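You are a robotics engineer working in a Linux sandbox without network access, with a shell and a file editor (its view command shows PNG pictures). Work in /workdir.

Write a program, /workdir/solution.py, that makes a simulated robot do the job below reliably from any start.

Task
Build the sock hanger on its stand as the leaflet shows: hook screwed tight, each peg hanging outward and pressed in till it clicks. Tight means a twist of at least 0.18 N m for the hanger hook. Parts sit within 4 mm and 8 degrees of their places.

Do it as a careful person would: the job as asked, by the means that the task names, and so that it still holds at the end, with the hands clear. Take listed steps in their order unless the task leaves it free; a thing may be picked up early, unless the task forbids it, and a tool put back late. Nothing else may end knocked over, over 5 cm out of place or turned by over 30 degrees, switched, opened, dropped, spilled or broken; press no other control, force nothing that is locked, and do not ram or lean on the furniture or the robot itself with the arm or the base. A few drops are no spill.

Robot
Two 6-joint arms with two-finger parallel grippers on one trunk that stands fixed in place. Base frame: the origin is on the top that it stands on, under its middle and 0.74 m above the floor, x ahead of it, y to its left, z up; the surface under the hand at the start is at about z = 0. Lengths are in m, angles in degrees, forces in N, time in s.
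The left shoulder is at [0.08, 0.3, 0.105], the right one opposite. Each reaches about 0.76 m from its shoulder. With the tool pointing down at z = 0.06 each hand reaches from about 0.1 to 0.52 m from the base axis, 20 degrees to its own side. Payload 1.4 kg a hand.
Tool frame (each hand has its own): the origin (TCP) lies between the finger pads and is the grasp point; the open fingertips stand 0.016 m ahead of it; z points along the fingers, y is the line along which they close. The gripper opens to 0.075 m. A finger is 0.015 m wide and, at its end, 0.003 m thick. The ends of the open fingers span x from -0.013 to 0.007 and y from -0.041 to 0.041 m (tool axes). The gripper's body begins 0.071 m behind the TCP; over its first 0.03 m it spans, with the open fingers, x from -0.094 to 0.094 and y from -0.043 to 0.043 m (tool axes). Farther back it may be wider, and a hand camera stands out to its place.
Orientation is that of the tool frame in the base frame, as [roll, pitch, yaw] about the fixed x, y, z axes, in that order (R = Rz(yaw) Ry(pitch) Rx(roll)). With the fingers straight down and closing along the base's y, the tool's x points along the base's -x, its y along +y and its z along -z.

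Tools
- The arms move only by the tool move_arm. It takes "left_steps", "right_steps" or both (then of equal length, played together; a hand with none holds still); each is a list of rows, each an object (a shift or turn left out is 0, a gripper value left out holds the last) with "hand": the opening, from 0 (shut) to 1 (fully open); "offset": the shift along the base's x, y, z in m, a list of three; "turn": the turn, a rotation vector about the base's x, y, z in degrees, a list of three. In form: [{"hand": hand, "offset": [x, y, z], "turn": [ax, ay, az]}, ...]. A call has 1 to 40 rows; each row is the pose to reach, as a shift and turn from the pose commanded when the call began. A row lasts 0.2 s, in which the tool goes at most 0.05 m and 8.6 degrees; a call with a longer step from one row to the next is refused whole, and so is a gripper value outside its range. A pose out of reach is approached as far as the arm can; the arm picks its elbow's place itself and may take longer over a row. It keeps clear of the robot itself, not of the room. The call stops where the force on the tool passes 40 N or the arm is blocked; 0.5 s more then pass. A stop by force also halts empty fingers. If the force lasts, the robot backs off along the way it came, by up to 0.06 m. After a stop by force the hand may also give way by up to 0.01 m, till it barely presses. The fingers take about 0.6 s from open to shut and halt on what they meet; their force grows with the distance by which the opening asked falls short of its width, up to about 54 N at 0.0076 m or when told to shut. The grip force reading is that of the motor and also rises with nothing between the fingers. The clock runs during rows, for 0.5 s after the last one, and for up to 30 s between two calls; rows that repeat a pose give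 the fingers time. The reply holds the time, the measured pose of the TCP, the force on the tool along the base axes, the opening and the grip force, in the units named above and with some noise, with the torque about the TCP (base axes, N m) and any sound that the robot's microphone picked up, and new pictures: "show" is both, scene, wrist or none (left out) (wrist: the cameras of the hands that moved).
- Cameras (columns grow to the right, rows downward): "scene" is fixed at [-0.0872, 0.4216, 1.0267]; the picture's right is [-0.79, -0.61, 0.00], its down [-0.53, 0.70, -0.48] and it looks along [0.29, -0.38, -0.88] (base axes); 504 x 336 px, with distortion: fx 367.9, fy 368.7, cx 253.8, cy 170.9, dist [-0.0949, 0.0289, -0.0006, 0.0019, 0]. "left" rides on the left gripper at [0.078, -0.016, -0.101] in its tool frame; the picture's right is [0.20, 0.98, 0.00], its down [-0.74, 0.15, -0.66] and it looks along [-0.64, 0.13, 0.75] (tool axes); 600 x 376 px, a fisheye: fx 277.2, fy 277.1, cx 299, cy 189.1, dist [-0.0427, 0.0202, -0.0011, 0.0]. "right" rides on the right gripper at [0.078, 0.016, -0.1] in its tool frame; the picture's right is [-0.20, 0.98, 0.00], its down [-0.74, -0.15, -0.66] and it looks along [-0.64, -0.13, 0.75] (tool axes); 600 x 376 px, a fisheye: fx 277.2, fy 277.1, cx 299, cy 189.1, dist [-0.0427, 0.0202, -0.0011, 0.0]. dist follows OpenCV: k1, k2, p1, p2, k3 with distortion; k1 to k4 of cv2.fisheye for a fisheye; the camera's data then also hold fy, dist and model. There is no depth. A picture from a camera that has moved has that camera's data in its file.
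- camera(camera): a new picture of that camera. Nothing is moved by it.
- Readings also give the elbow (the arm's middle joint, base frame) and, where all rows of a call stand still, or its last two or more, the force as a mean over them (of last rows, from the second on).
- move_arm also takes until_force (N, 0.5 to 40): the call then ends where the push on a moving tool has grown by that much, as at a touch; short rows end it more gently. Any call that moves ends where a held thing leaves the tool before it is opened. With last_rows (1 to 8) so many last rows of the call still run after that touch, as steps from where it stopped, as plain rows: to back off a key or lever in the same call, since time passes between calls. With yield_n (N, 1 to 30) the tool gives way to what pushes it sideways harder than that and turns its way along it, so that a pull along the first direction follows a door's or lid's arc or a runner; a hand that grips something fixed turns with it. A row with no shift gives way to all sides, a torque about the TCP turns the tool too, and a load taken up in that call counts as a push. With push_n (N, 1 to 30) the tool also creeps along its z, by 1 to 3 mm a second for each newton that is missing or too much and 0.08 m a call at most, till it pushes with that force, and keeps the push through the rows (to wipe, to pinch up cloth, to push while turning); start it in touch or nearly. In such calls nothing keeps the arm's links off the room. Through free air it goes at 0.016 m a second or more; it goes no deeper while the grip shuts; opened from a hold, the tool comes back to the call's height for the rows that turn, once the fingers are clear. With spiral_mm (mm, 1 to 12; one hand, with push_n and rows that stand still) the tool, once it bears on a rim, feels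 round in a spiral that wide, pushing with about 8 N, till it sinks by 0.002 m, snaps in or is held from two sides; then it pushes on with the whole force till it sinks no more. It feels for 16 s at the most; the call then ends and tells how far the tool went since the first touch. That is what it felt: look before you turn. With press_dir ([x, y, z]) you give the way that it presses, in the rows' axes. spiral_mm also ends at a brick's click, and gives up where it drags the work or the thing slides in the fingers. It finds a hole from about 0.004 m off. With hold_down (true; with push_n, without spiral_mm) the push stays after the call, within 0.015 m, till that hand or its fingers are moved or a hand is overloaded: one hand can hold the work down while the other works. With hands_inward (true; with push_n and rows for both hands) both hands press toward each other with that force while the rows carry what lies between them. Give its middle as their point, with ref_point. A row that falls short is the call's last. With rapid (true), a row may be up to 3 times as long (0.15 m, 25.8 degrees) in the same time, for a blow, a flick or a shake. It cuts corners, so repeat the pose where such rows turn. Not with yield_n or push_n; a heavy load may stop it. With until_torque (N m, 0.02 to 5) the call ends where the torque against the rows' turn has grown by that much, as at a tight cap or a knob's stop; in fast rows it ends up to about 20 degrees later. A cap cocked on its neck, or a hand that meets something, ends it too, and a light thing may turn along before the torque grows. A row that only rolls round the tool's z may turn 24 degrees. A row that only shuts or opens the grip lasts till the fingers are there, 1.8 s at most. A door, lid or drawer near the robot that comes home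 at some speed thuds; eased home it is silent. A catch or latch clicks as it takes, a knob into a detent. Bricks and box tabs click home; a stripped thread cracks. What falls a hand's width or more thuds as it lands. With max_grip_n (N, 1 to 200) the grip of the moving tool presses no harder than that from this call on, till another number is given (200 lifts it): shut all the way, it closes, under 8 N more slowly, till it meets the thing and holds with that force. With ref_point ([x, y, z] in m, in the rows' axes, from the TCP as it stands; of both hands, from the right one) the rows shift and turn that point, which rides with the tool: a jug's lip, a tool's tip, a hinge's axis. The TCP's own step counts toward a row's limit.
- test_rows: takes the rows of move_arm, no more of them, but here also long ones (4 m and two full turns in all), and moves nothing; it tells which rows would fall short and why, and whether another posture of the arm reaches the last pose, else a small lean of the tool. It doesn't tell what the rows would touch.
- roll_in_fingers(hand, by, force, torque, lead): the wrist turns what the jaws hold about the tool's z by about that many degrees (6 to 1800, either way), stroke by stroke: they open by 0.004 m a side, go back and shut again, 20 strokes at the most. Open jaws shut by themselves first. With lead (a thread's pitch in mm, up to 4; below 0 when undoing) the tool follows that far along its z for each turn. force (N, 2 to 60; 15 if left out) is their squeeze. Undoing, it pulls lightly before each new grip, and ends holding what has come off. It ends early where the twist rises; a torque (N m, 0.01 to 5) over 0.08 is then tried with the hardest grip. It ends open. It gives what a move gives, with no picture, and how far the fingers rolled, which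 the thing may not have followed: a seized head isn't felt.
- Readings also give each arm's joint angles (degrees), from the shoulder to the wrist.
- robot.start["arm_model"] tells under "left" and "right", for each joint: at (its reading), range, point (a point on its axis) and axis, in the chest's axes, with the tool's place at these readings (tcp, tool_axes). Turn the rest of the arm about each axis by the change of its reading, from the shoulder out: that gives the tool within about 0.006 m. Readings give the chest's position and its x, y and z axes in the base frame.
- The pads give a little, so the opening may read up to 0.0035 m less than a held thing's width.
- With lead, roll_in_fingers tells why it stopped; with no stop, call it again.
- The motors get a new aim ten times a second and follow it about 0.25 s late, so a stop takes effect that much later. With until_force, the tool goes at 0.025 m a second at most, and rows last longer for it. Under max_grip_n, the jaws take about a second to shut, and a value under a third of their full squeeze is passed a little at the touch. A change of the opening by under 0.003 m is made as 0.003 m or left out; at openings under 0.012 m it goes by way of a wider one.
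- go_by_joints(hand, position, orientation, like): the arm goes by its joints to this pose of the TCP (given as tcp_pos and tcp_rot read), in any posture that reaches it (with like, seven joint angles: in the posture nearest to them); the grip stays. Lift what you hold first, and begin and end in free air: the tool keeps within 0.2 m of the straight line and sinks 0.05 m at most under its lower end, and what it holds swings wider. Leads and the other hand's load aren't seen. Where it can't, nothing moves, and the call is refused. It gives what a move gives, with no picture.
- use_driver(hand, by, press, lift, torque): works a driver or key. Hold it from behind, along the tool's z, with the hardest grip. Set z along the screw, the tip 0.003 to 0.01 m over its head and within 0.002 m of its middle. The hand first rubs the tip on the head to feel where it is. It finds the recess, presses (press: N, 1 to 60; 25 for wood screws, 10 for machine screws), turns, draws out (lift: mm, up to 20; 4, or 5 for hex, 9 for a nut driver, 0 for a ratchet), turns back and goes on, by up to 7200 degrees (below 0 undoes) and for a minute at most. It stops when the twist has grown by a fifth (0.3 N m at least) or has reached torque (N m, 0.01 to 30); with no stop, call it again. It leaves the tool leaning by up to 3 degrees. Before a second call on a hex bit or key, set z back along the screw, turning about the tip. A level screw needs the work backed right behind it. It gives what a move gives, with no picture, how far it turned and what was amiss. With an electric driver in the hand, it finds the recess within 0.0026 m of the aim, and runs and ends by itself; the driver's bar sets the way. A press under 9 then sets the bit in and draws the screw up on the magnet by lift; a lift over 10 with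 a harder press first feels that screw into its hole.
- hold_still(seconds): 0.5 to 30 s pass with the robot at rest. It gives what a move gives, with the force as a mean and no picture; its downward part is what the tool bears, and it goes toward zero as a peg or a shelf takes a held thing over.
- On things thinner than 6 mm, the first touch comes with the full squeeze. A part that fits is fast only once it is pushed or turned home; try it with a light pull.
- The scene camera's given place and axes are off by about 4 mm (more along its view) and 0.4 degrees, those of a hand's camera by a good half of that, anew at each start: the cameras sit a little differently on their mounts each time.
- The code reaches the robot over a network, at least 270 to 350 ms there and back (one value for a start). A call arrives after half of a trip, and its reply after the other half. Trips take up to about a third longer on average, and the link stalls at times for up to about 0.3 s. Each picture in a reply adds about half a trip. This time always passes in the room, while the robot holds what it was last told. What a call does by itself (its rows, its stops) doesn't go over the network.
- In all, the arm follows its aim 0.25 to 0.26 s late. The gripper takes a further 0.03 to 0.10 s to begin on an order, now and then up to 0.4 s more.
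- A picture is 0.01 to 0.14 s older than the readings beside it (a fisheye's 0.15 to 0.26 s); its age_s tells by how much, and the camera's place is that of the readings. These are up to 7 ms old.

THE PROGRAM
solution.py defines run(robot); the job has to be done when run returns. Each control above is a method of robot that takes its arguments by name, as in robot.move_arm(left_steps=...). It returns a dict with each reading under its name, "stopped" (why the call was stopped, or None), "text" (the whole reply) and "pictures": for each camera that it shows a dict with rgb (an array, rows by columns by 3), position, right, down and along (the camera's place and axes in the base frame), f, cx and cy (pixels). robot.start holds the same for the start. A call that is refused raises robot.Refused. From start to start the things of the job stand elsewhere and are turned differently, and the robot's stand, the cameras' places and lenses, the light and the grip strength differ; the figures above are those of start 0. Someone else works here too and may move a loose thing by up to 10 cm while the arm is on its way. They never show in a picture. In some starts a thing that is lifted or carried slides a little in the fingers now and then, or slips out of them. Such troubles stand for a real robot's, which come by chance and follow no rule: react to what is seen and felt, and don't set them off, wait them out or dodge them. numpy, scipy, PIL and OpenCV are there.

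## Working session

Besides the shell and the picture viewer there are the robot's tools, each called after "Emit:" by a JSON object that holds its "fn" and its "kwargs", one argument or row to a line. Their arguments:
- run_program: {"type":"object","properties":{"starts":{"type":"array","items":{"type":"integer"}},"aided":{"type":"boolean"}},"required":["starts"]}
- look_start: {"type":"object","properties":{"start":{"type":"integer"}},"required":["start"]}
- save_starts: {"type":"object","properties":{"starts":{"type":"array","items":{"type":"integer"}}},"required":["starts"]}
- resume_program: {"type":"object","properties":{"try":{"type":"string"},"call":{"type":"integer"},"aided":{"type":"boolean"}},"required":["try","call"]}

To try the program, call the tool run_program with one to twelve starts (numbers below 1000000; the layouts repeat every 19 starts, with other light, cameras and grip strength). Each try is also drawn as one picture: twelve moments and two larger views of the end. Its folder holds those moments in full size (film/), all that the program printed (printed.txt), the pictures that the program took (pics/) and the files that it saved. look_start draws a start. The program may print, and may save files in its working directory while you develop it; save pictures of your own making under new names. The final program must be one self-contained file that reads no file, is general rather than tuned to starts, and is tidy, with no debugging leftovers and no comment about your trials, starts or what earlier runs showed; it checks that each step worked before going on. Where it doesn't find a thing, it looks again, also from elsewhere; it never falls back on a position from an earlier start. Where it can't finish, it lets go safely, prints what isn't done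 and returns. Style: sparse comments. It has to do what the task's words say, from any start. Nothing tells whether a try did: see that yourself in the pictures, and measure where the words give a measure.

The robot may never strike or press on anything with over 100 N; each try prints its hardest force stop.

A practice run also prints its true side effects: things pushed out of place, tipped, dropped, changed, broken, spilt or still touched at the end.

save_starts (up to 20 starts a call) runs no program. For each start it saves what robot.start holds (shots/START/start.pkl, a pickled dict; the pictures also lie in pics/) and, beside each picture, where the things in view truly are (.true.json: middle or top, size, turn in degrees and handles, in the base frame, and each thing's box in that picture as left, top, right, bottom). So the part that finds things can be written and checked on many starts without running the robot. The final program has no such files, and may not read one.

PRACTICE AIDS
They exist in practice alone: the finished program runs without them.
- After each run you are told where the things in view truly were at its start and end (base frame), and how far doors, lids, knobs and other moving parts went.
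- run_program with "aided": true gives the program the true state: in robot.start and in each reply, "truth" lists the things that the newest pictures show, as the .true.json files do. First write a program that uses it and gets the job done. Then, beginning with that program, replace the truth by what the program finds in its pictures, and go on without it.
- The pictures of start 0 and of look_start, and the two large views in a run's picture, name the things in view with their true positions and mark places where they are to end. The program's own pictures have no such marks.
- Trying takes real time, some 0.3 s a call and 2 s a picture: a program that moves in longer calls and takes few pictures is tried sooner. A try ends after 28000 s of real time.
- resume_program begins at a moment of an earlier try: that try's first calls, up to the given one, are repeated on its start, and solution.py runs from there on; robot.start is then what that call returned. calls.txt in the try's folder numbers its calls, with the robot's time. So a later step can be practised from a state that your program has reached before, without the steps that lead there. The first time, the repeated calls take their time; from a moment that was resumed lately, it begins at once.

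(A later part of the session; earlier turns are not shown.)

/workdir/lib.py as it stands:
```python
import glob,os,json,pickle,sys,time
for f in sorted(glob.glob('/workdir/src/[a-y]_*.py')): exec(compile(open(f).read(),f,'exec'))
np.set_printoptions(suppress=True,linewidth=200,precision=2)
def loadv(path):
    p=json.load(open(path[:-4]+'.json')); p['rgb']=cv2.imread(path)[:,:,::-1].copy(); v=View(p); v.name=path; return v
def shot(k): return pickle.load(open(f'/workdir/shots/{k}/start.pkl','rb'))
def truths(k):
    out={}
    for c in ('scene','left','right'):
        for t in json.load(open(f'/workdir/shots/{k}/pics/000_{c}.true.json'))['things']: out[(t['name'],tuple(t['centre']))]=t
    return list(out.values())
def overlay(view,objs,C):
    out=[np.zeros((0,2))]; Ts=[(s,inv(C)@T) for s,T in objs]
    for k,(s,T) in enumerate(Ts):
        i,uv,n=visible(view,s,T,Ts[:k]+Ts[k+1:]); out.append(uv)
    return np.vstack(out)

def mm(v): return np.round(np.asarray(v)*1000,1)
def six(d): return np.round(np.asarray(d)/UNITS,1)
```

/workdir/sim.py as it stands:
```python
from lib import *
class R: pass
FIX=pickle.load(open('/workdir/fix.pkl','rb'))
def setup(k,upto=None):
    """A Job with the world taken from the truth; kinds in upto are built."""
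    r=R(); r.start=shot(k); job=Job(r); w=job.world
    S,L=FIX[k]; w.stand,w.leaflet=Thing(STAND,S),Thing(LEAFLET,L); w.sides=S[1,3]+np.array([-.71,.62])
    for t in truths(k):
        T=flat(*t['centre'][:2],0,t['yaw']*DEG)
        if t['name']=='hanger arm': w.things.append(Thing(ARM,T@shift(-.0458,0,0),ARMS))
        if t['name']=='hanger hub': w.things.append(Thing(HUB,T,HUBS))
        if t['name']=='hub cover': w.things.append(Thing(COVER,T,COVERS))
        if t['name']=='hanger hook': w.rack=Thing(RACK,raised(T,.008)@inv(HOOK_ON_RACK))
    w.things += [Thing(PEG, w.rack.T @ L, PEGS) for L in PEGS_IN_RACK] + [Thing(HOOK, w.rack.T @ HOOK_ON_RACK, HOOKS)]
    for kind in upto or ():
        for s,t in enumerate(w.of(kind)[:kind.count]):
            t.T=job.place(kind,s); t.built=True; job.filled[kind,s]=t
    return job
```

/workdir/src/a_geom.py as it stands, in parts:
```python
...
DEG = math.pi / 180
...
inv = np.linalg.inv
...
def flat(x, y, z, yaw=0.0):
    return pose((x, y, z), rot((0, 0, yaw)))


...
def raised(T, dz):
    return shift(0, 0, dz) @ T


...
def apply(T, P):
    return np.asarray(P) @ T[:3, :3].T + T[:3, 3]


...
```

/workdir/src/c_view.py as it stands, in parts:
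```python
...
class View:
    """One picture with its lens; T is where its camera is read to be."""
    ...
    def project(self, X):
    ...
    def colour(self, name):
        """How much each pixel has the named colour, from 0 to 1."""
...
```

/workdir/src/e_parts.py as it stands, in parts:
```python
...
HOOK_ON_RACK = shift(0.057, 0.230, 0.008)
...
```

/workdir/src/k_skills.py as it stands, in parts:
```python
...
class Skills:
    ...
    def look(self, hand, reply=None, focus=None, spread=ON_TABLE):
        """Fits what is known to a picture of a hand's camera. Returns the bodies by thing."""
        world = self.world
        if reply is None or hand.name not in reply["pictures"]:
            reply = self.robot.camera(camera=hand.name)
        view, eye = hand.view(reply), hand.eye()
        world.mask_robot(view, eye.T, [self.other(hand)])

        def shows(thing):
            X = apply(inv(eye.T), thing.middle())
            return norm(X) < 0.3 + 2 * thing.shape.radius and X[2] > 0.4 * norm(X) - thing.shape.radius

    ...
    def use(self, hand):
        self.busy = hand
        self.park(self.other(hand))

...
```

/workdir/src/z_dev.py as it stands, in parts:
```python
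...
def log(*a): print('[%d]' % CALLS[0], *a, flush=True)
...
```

Emit:
{"fn": "save_starts", "kwargs": {
  "starts": [1040,1041,1042,1043,1044,1045,1046,1047,1048,1049,1050,1051,1052,1053,1054,1055,1056,1057,1058,32]
}}

```text
shots/1040: start.pkl, pics/000_scene.true.json, pics/000_right.true.json, pics/000_left.true.json
shots/1041: start.pkl, pics/000_scene.true.json, pics/000_right.true.json, pics/000_left.true.json
shots/1042: start.pkl, pics/000_scene.true.json, pics/000_right.true.json, pics/000_left.true.json
shots/1043: start.pkl, pics/000_scene.true.json, pics/000_right.true.json, pics/000_left.true.json
shots/1044: start.pkl, pics/000_scene.true.json, pics/000_right.true.json, pics/000_left.true.json
shots/1045: start.pkl, pics/000_scene.true.json, pics/000_right.true.json, pics/000_left.true.json
shots/1046: start.pkl, pics/000_scene.true.json, pics/000_right.true.json, pics/000_left.true.json
shots/1047: start.pkl, pics/000_scene.true.json, pics/000_right.true.json, pics/000_left.true.json
shots/1048: start.pkl, pics/000_scene.true.json, pics/000_right.true.json, pics/000_left.true.json
shots/1049: start.pkl, pics/000_scene.true.json, pics/000_right.true.json, pics/000_left.true.json
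shots/1050: start.pkl, pics/000_scene.true.json, pics/000_right.true.json, pics/000_left.true.json
shots/1051: start.pkl, pics/000_scene.true.json, pics/000_right.true.json, pics/000_left.true.json
shots/1052: start.pkl, pics/000_scene.true.json, pics/000_right.true.json, pics/000_left.true.json
shots/1053: start.pkl, pics/000_scene.true.json, pics/000_right.true.json, pics/000_left.true.json
shots/1054: start.pkl, pics/000_scene.true.json, pics/000_right.true.json, pics/000_left.true.json
shots/1055: start.pkl, pics/000_scene.true.json, pics/000_right.true.json, pics/000_left.true.json
shots/1056: start.pkl, pics/000_scene.true.json, pics/000_right.true.json, pics/000_left.true.json
shots/1057: start.pkl, pics/000_scene.true.json, pics/000_right.true.json, pics/000_left.true.json
shots/1058: start.pkl, pics/000_scene.true.json, pics/000_right.true.json, pics/000_left.true.json
shots/32: start.pkl, pics/000_scene.true.json, pics/000_right.true.json, pics/000_left.true.json
```

```bash
cd /workdir; cat > t37.py <<'E'
from sim import *
ks=sorted(int(os.path.basename(d)) for d in glob.glob('shots/*'))
tiles=[]
for k in ks:
    st=shot(k); v=View(st['pictures']['scene'])
    hk=[t for t in truths(k%19) if t['name']=='hanger hook'][0]
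    Tr=raised(flat(*hk['centre'][:2],0,hk['yaw']*DEG),.008)@inv(HOOK_ON_RACK)
    c=v.project(apply(inv(v.T),apply(Tr,(0.057,0.115,0.03)))).astype(int)
    im=cv2.copyMakeBorder(v.rgb,60,60,60,60,0)[c[1]:c[1]+120,c[0]+10:c[0]+110][:,:,::-1]
    m=cv2.copyMakeBorder(v.colour('yellow'),60,60,60,60,0)[c[1]:c[1]+120,c[0]+10:c[0]+110]
    im=cv2.resize(im,None,fx=1.5,fy=1.5); cv2.putText(im,'%d:%d'%(k,(m>.5).sum()),(2,12),0,.45,(255,255,255),1); tiles.append(im)
while len(tiles)%13: tiles.append(tiles[0]*0)
cv2.imwrite('v/a.png',np.vstack([np.hstack(tiles[r:r+13]) for r in range(0,len(tiles),13)]))
E
python3 t37.py
```

```text
(no output)
```

View /workdir/v/a.png

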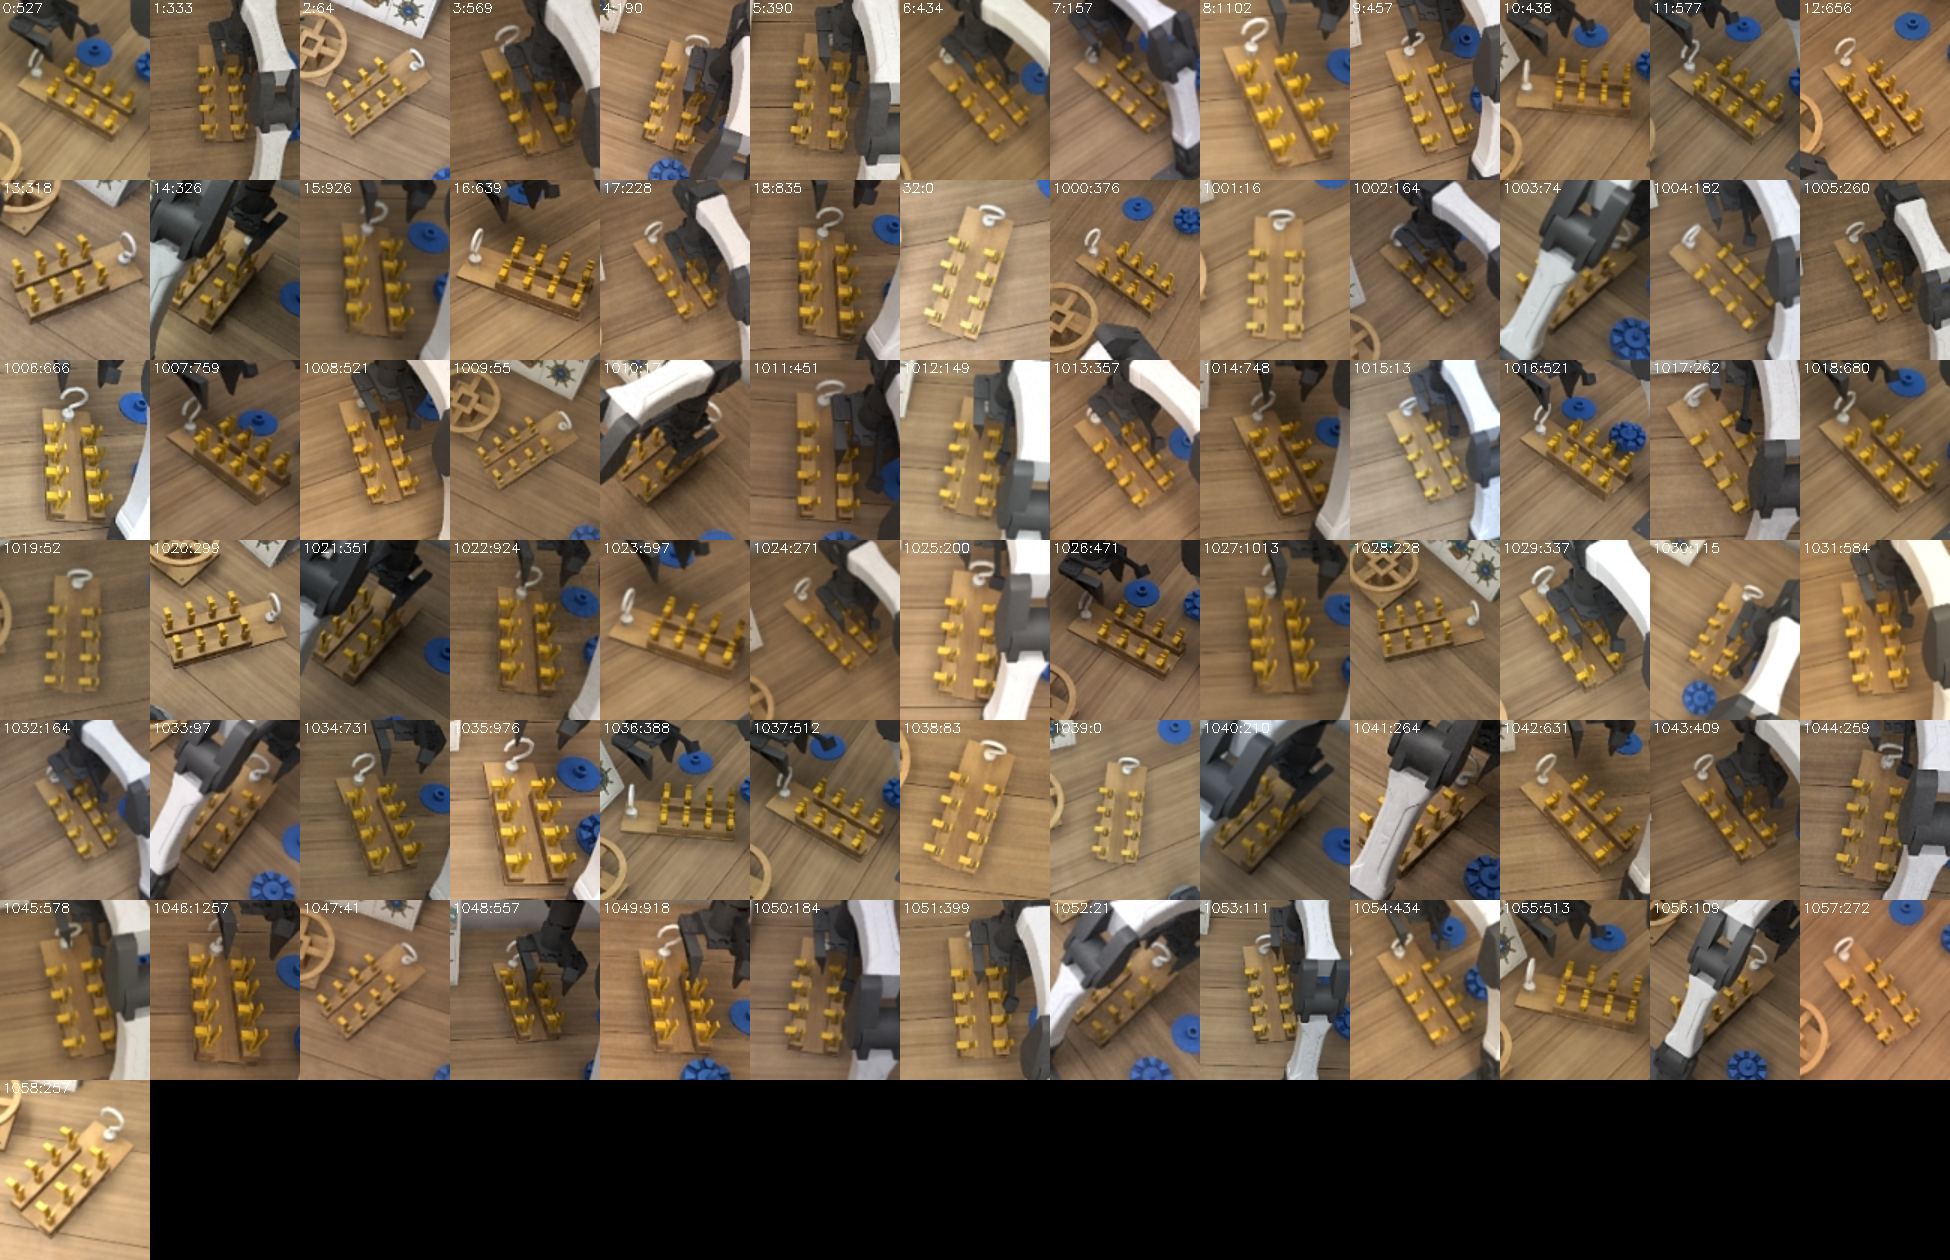

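```bash
cd /workdir; cat > t38.py <<'E'
from sim import *
import matplotlib; matplotlib.use('Agg')
E
python3 -c "import matplotlib" 2>&1; cat > t38.py <<'E'
from sim import *
ks=sorted(int(os.path.basename(d)) for d in glob.glob('shots/*'))
def plot(v):
    r,g,b=np.log(v.soft+6).transpose(2,0,1); H=np.histogram2d((g-b)[v.free>0],(r-g)[v.free>0],bins=(150,110),range=((-1.2,1.8),(-1.1,1.1)))[0]
    im=cv2.applyColorMap(np.clip(np.log1p(H)*45,0,255).astype(np.uint8),cv2.COLORMAP_INFERNO)[::-1].copy()
    im[90,:]=80; im[:,55]=80; im[int(90-.8*50),:]=(0,120,0)
    return im
for cam in ('scene','right'):
    tiles=[]
    for k in ks:
        im=plot(View(shot(k)['pictures'][cam])); im=cv2.resize(im,None,fx=1.3,fy=1.3); cv2.putText(im,str(k),(2,12),0,.45,(255,255,255),1); tiles.append(im)
    while len(tiles)%14: tiles.append(tiles[0]*0)
    cv2.imwrite('v/%s.png'%cam,np.vstack([np.hstack(tiles[r:r+14]) for r in range(0,len(tiles),14)]))
E
python3 t38.py
```

```text
Traceback (most recent call last):
  File "<string>", line 1, in <module>
    import matplotlib
ModuleNotFoundError: No module named 'matplotlib'
```

View /workdir/v/scene.png

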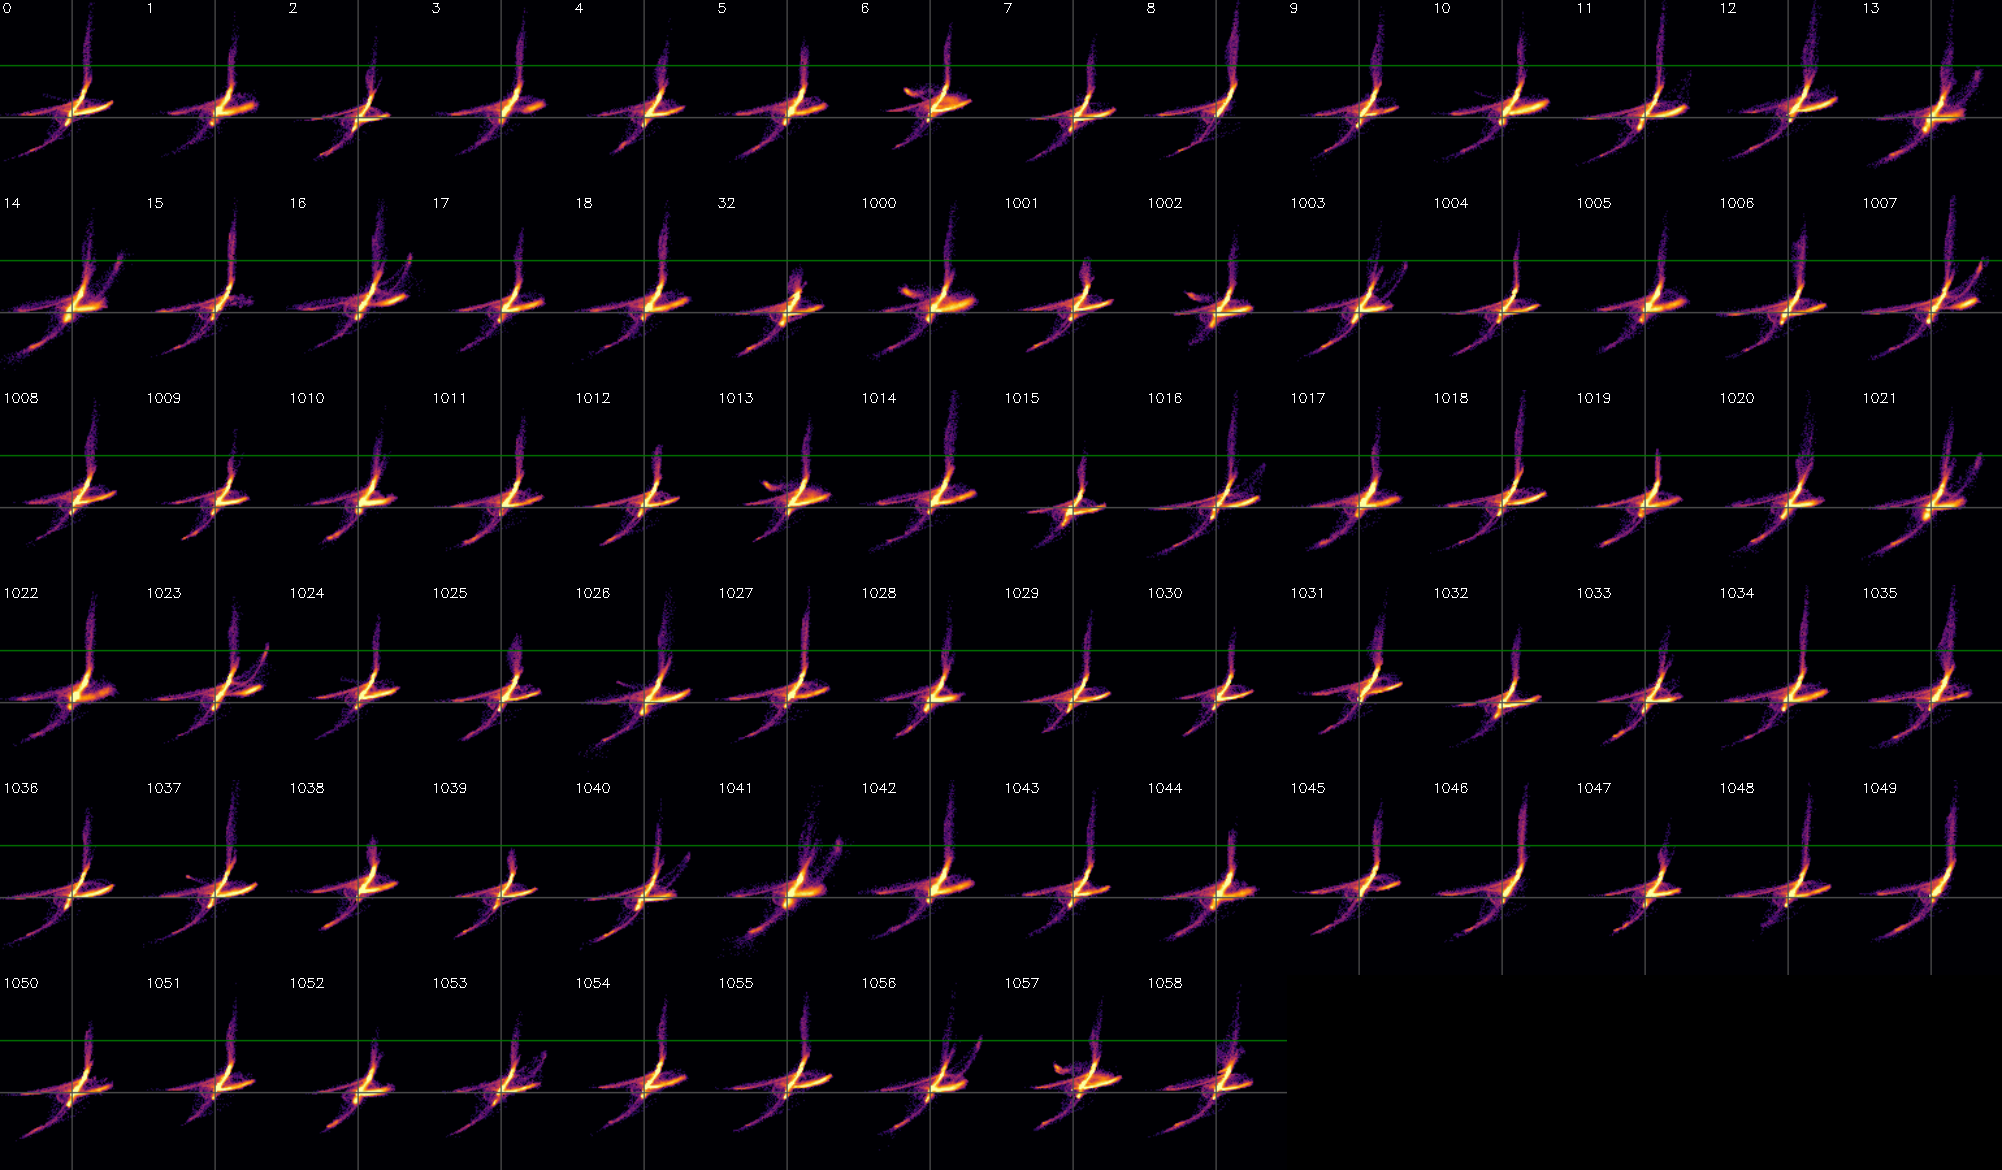

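View /workdir/v/right.png

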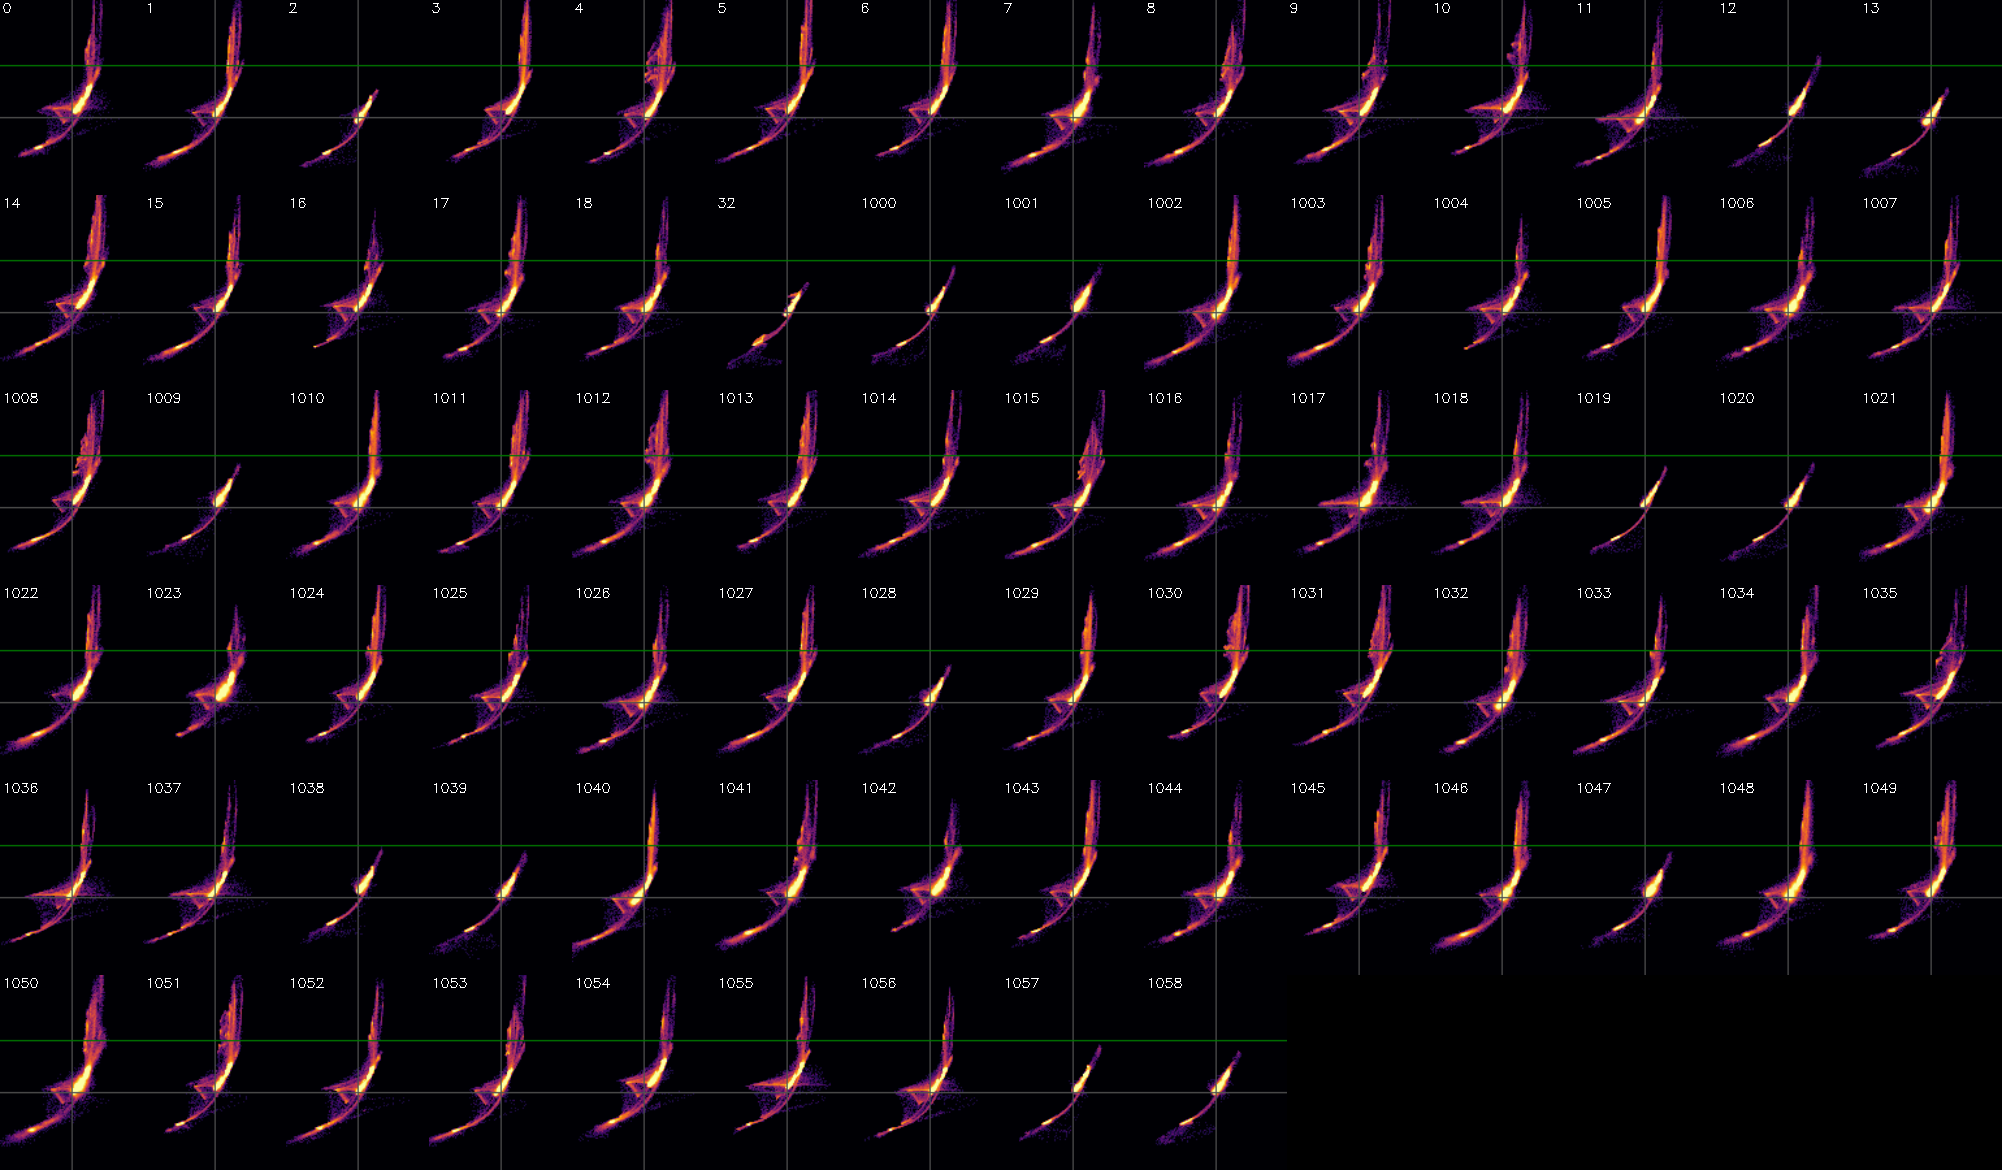

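```bash
cd /workdir; cat > t39.py <<'E'
from sim import *
def yel(v):
    r,g,b=np.log(v.soft+6).transpose(2,0,1)
    f=g-b-1.9*(r-g); wood=(r-g>0.1)&(g-b>0.15)&(g-b<0.6)&(v.free>0)
    f0=np.median(f[wood]) if wood.sum()>500 else 0
    return np.clip(np.minimum.reduce([(f-f0-0.08)/0.2,(g-b-0.35)/0.15,(r-g+0.02)/0.1]),0,1),f0
tiles=[]
cam=sys.argv[1]
for k in map(int,sys.argv[2:]):
    v=View(shot(k)['pictures'][cam]); m,f0=yel(v); old=v.colour('yellow')
    im=v.rgb[:,:,::-1].copy(); im[m>.5]=(255,0,255); im[(old>.5)&(m>.5)]=(0,0,255); im[(old>.5)&(m<=.5)]=(0,255,0); cv2.putText(im,'%d %.2f'%(k,f0),(2,14),0,.5,(255,255,255),1); tiles.append(cv2.resize(im,(496,320),interpolation=cv2.INTER_AREA))
cv2.imwrite('v/%s.png'%cam,np.vstack([np.hstack(tiles[r:r+4]) for r in range(0,len(tiles),4)]))
E
python3 t39.py scene 32 1039 1001 1015 1019 1047 2 1058 1041 1057 1031 1006 1025 1012 13 1035; python3 t39.py right 32 1015 1030 4 1012 1031 1035 1023 1042 1058 1039 1050 10 1036 1006 1025
```

```text
(no output)
```

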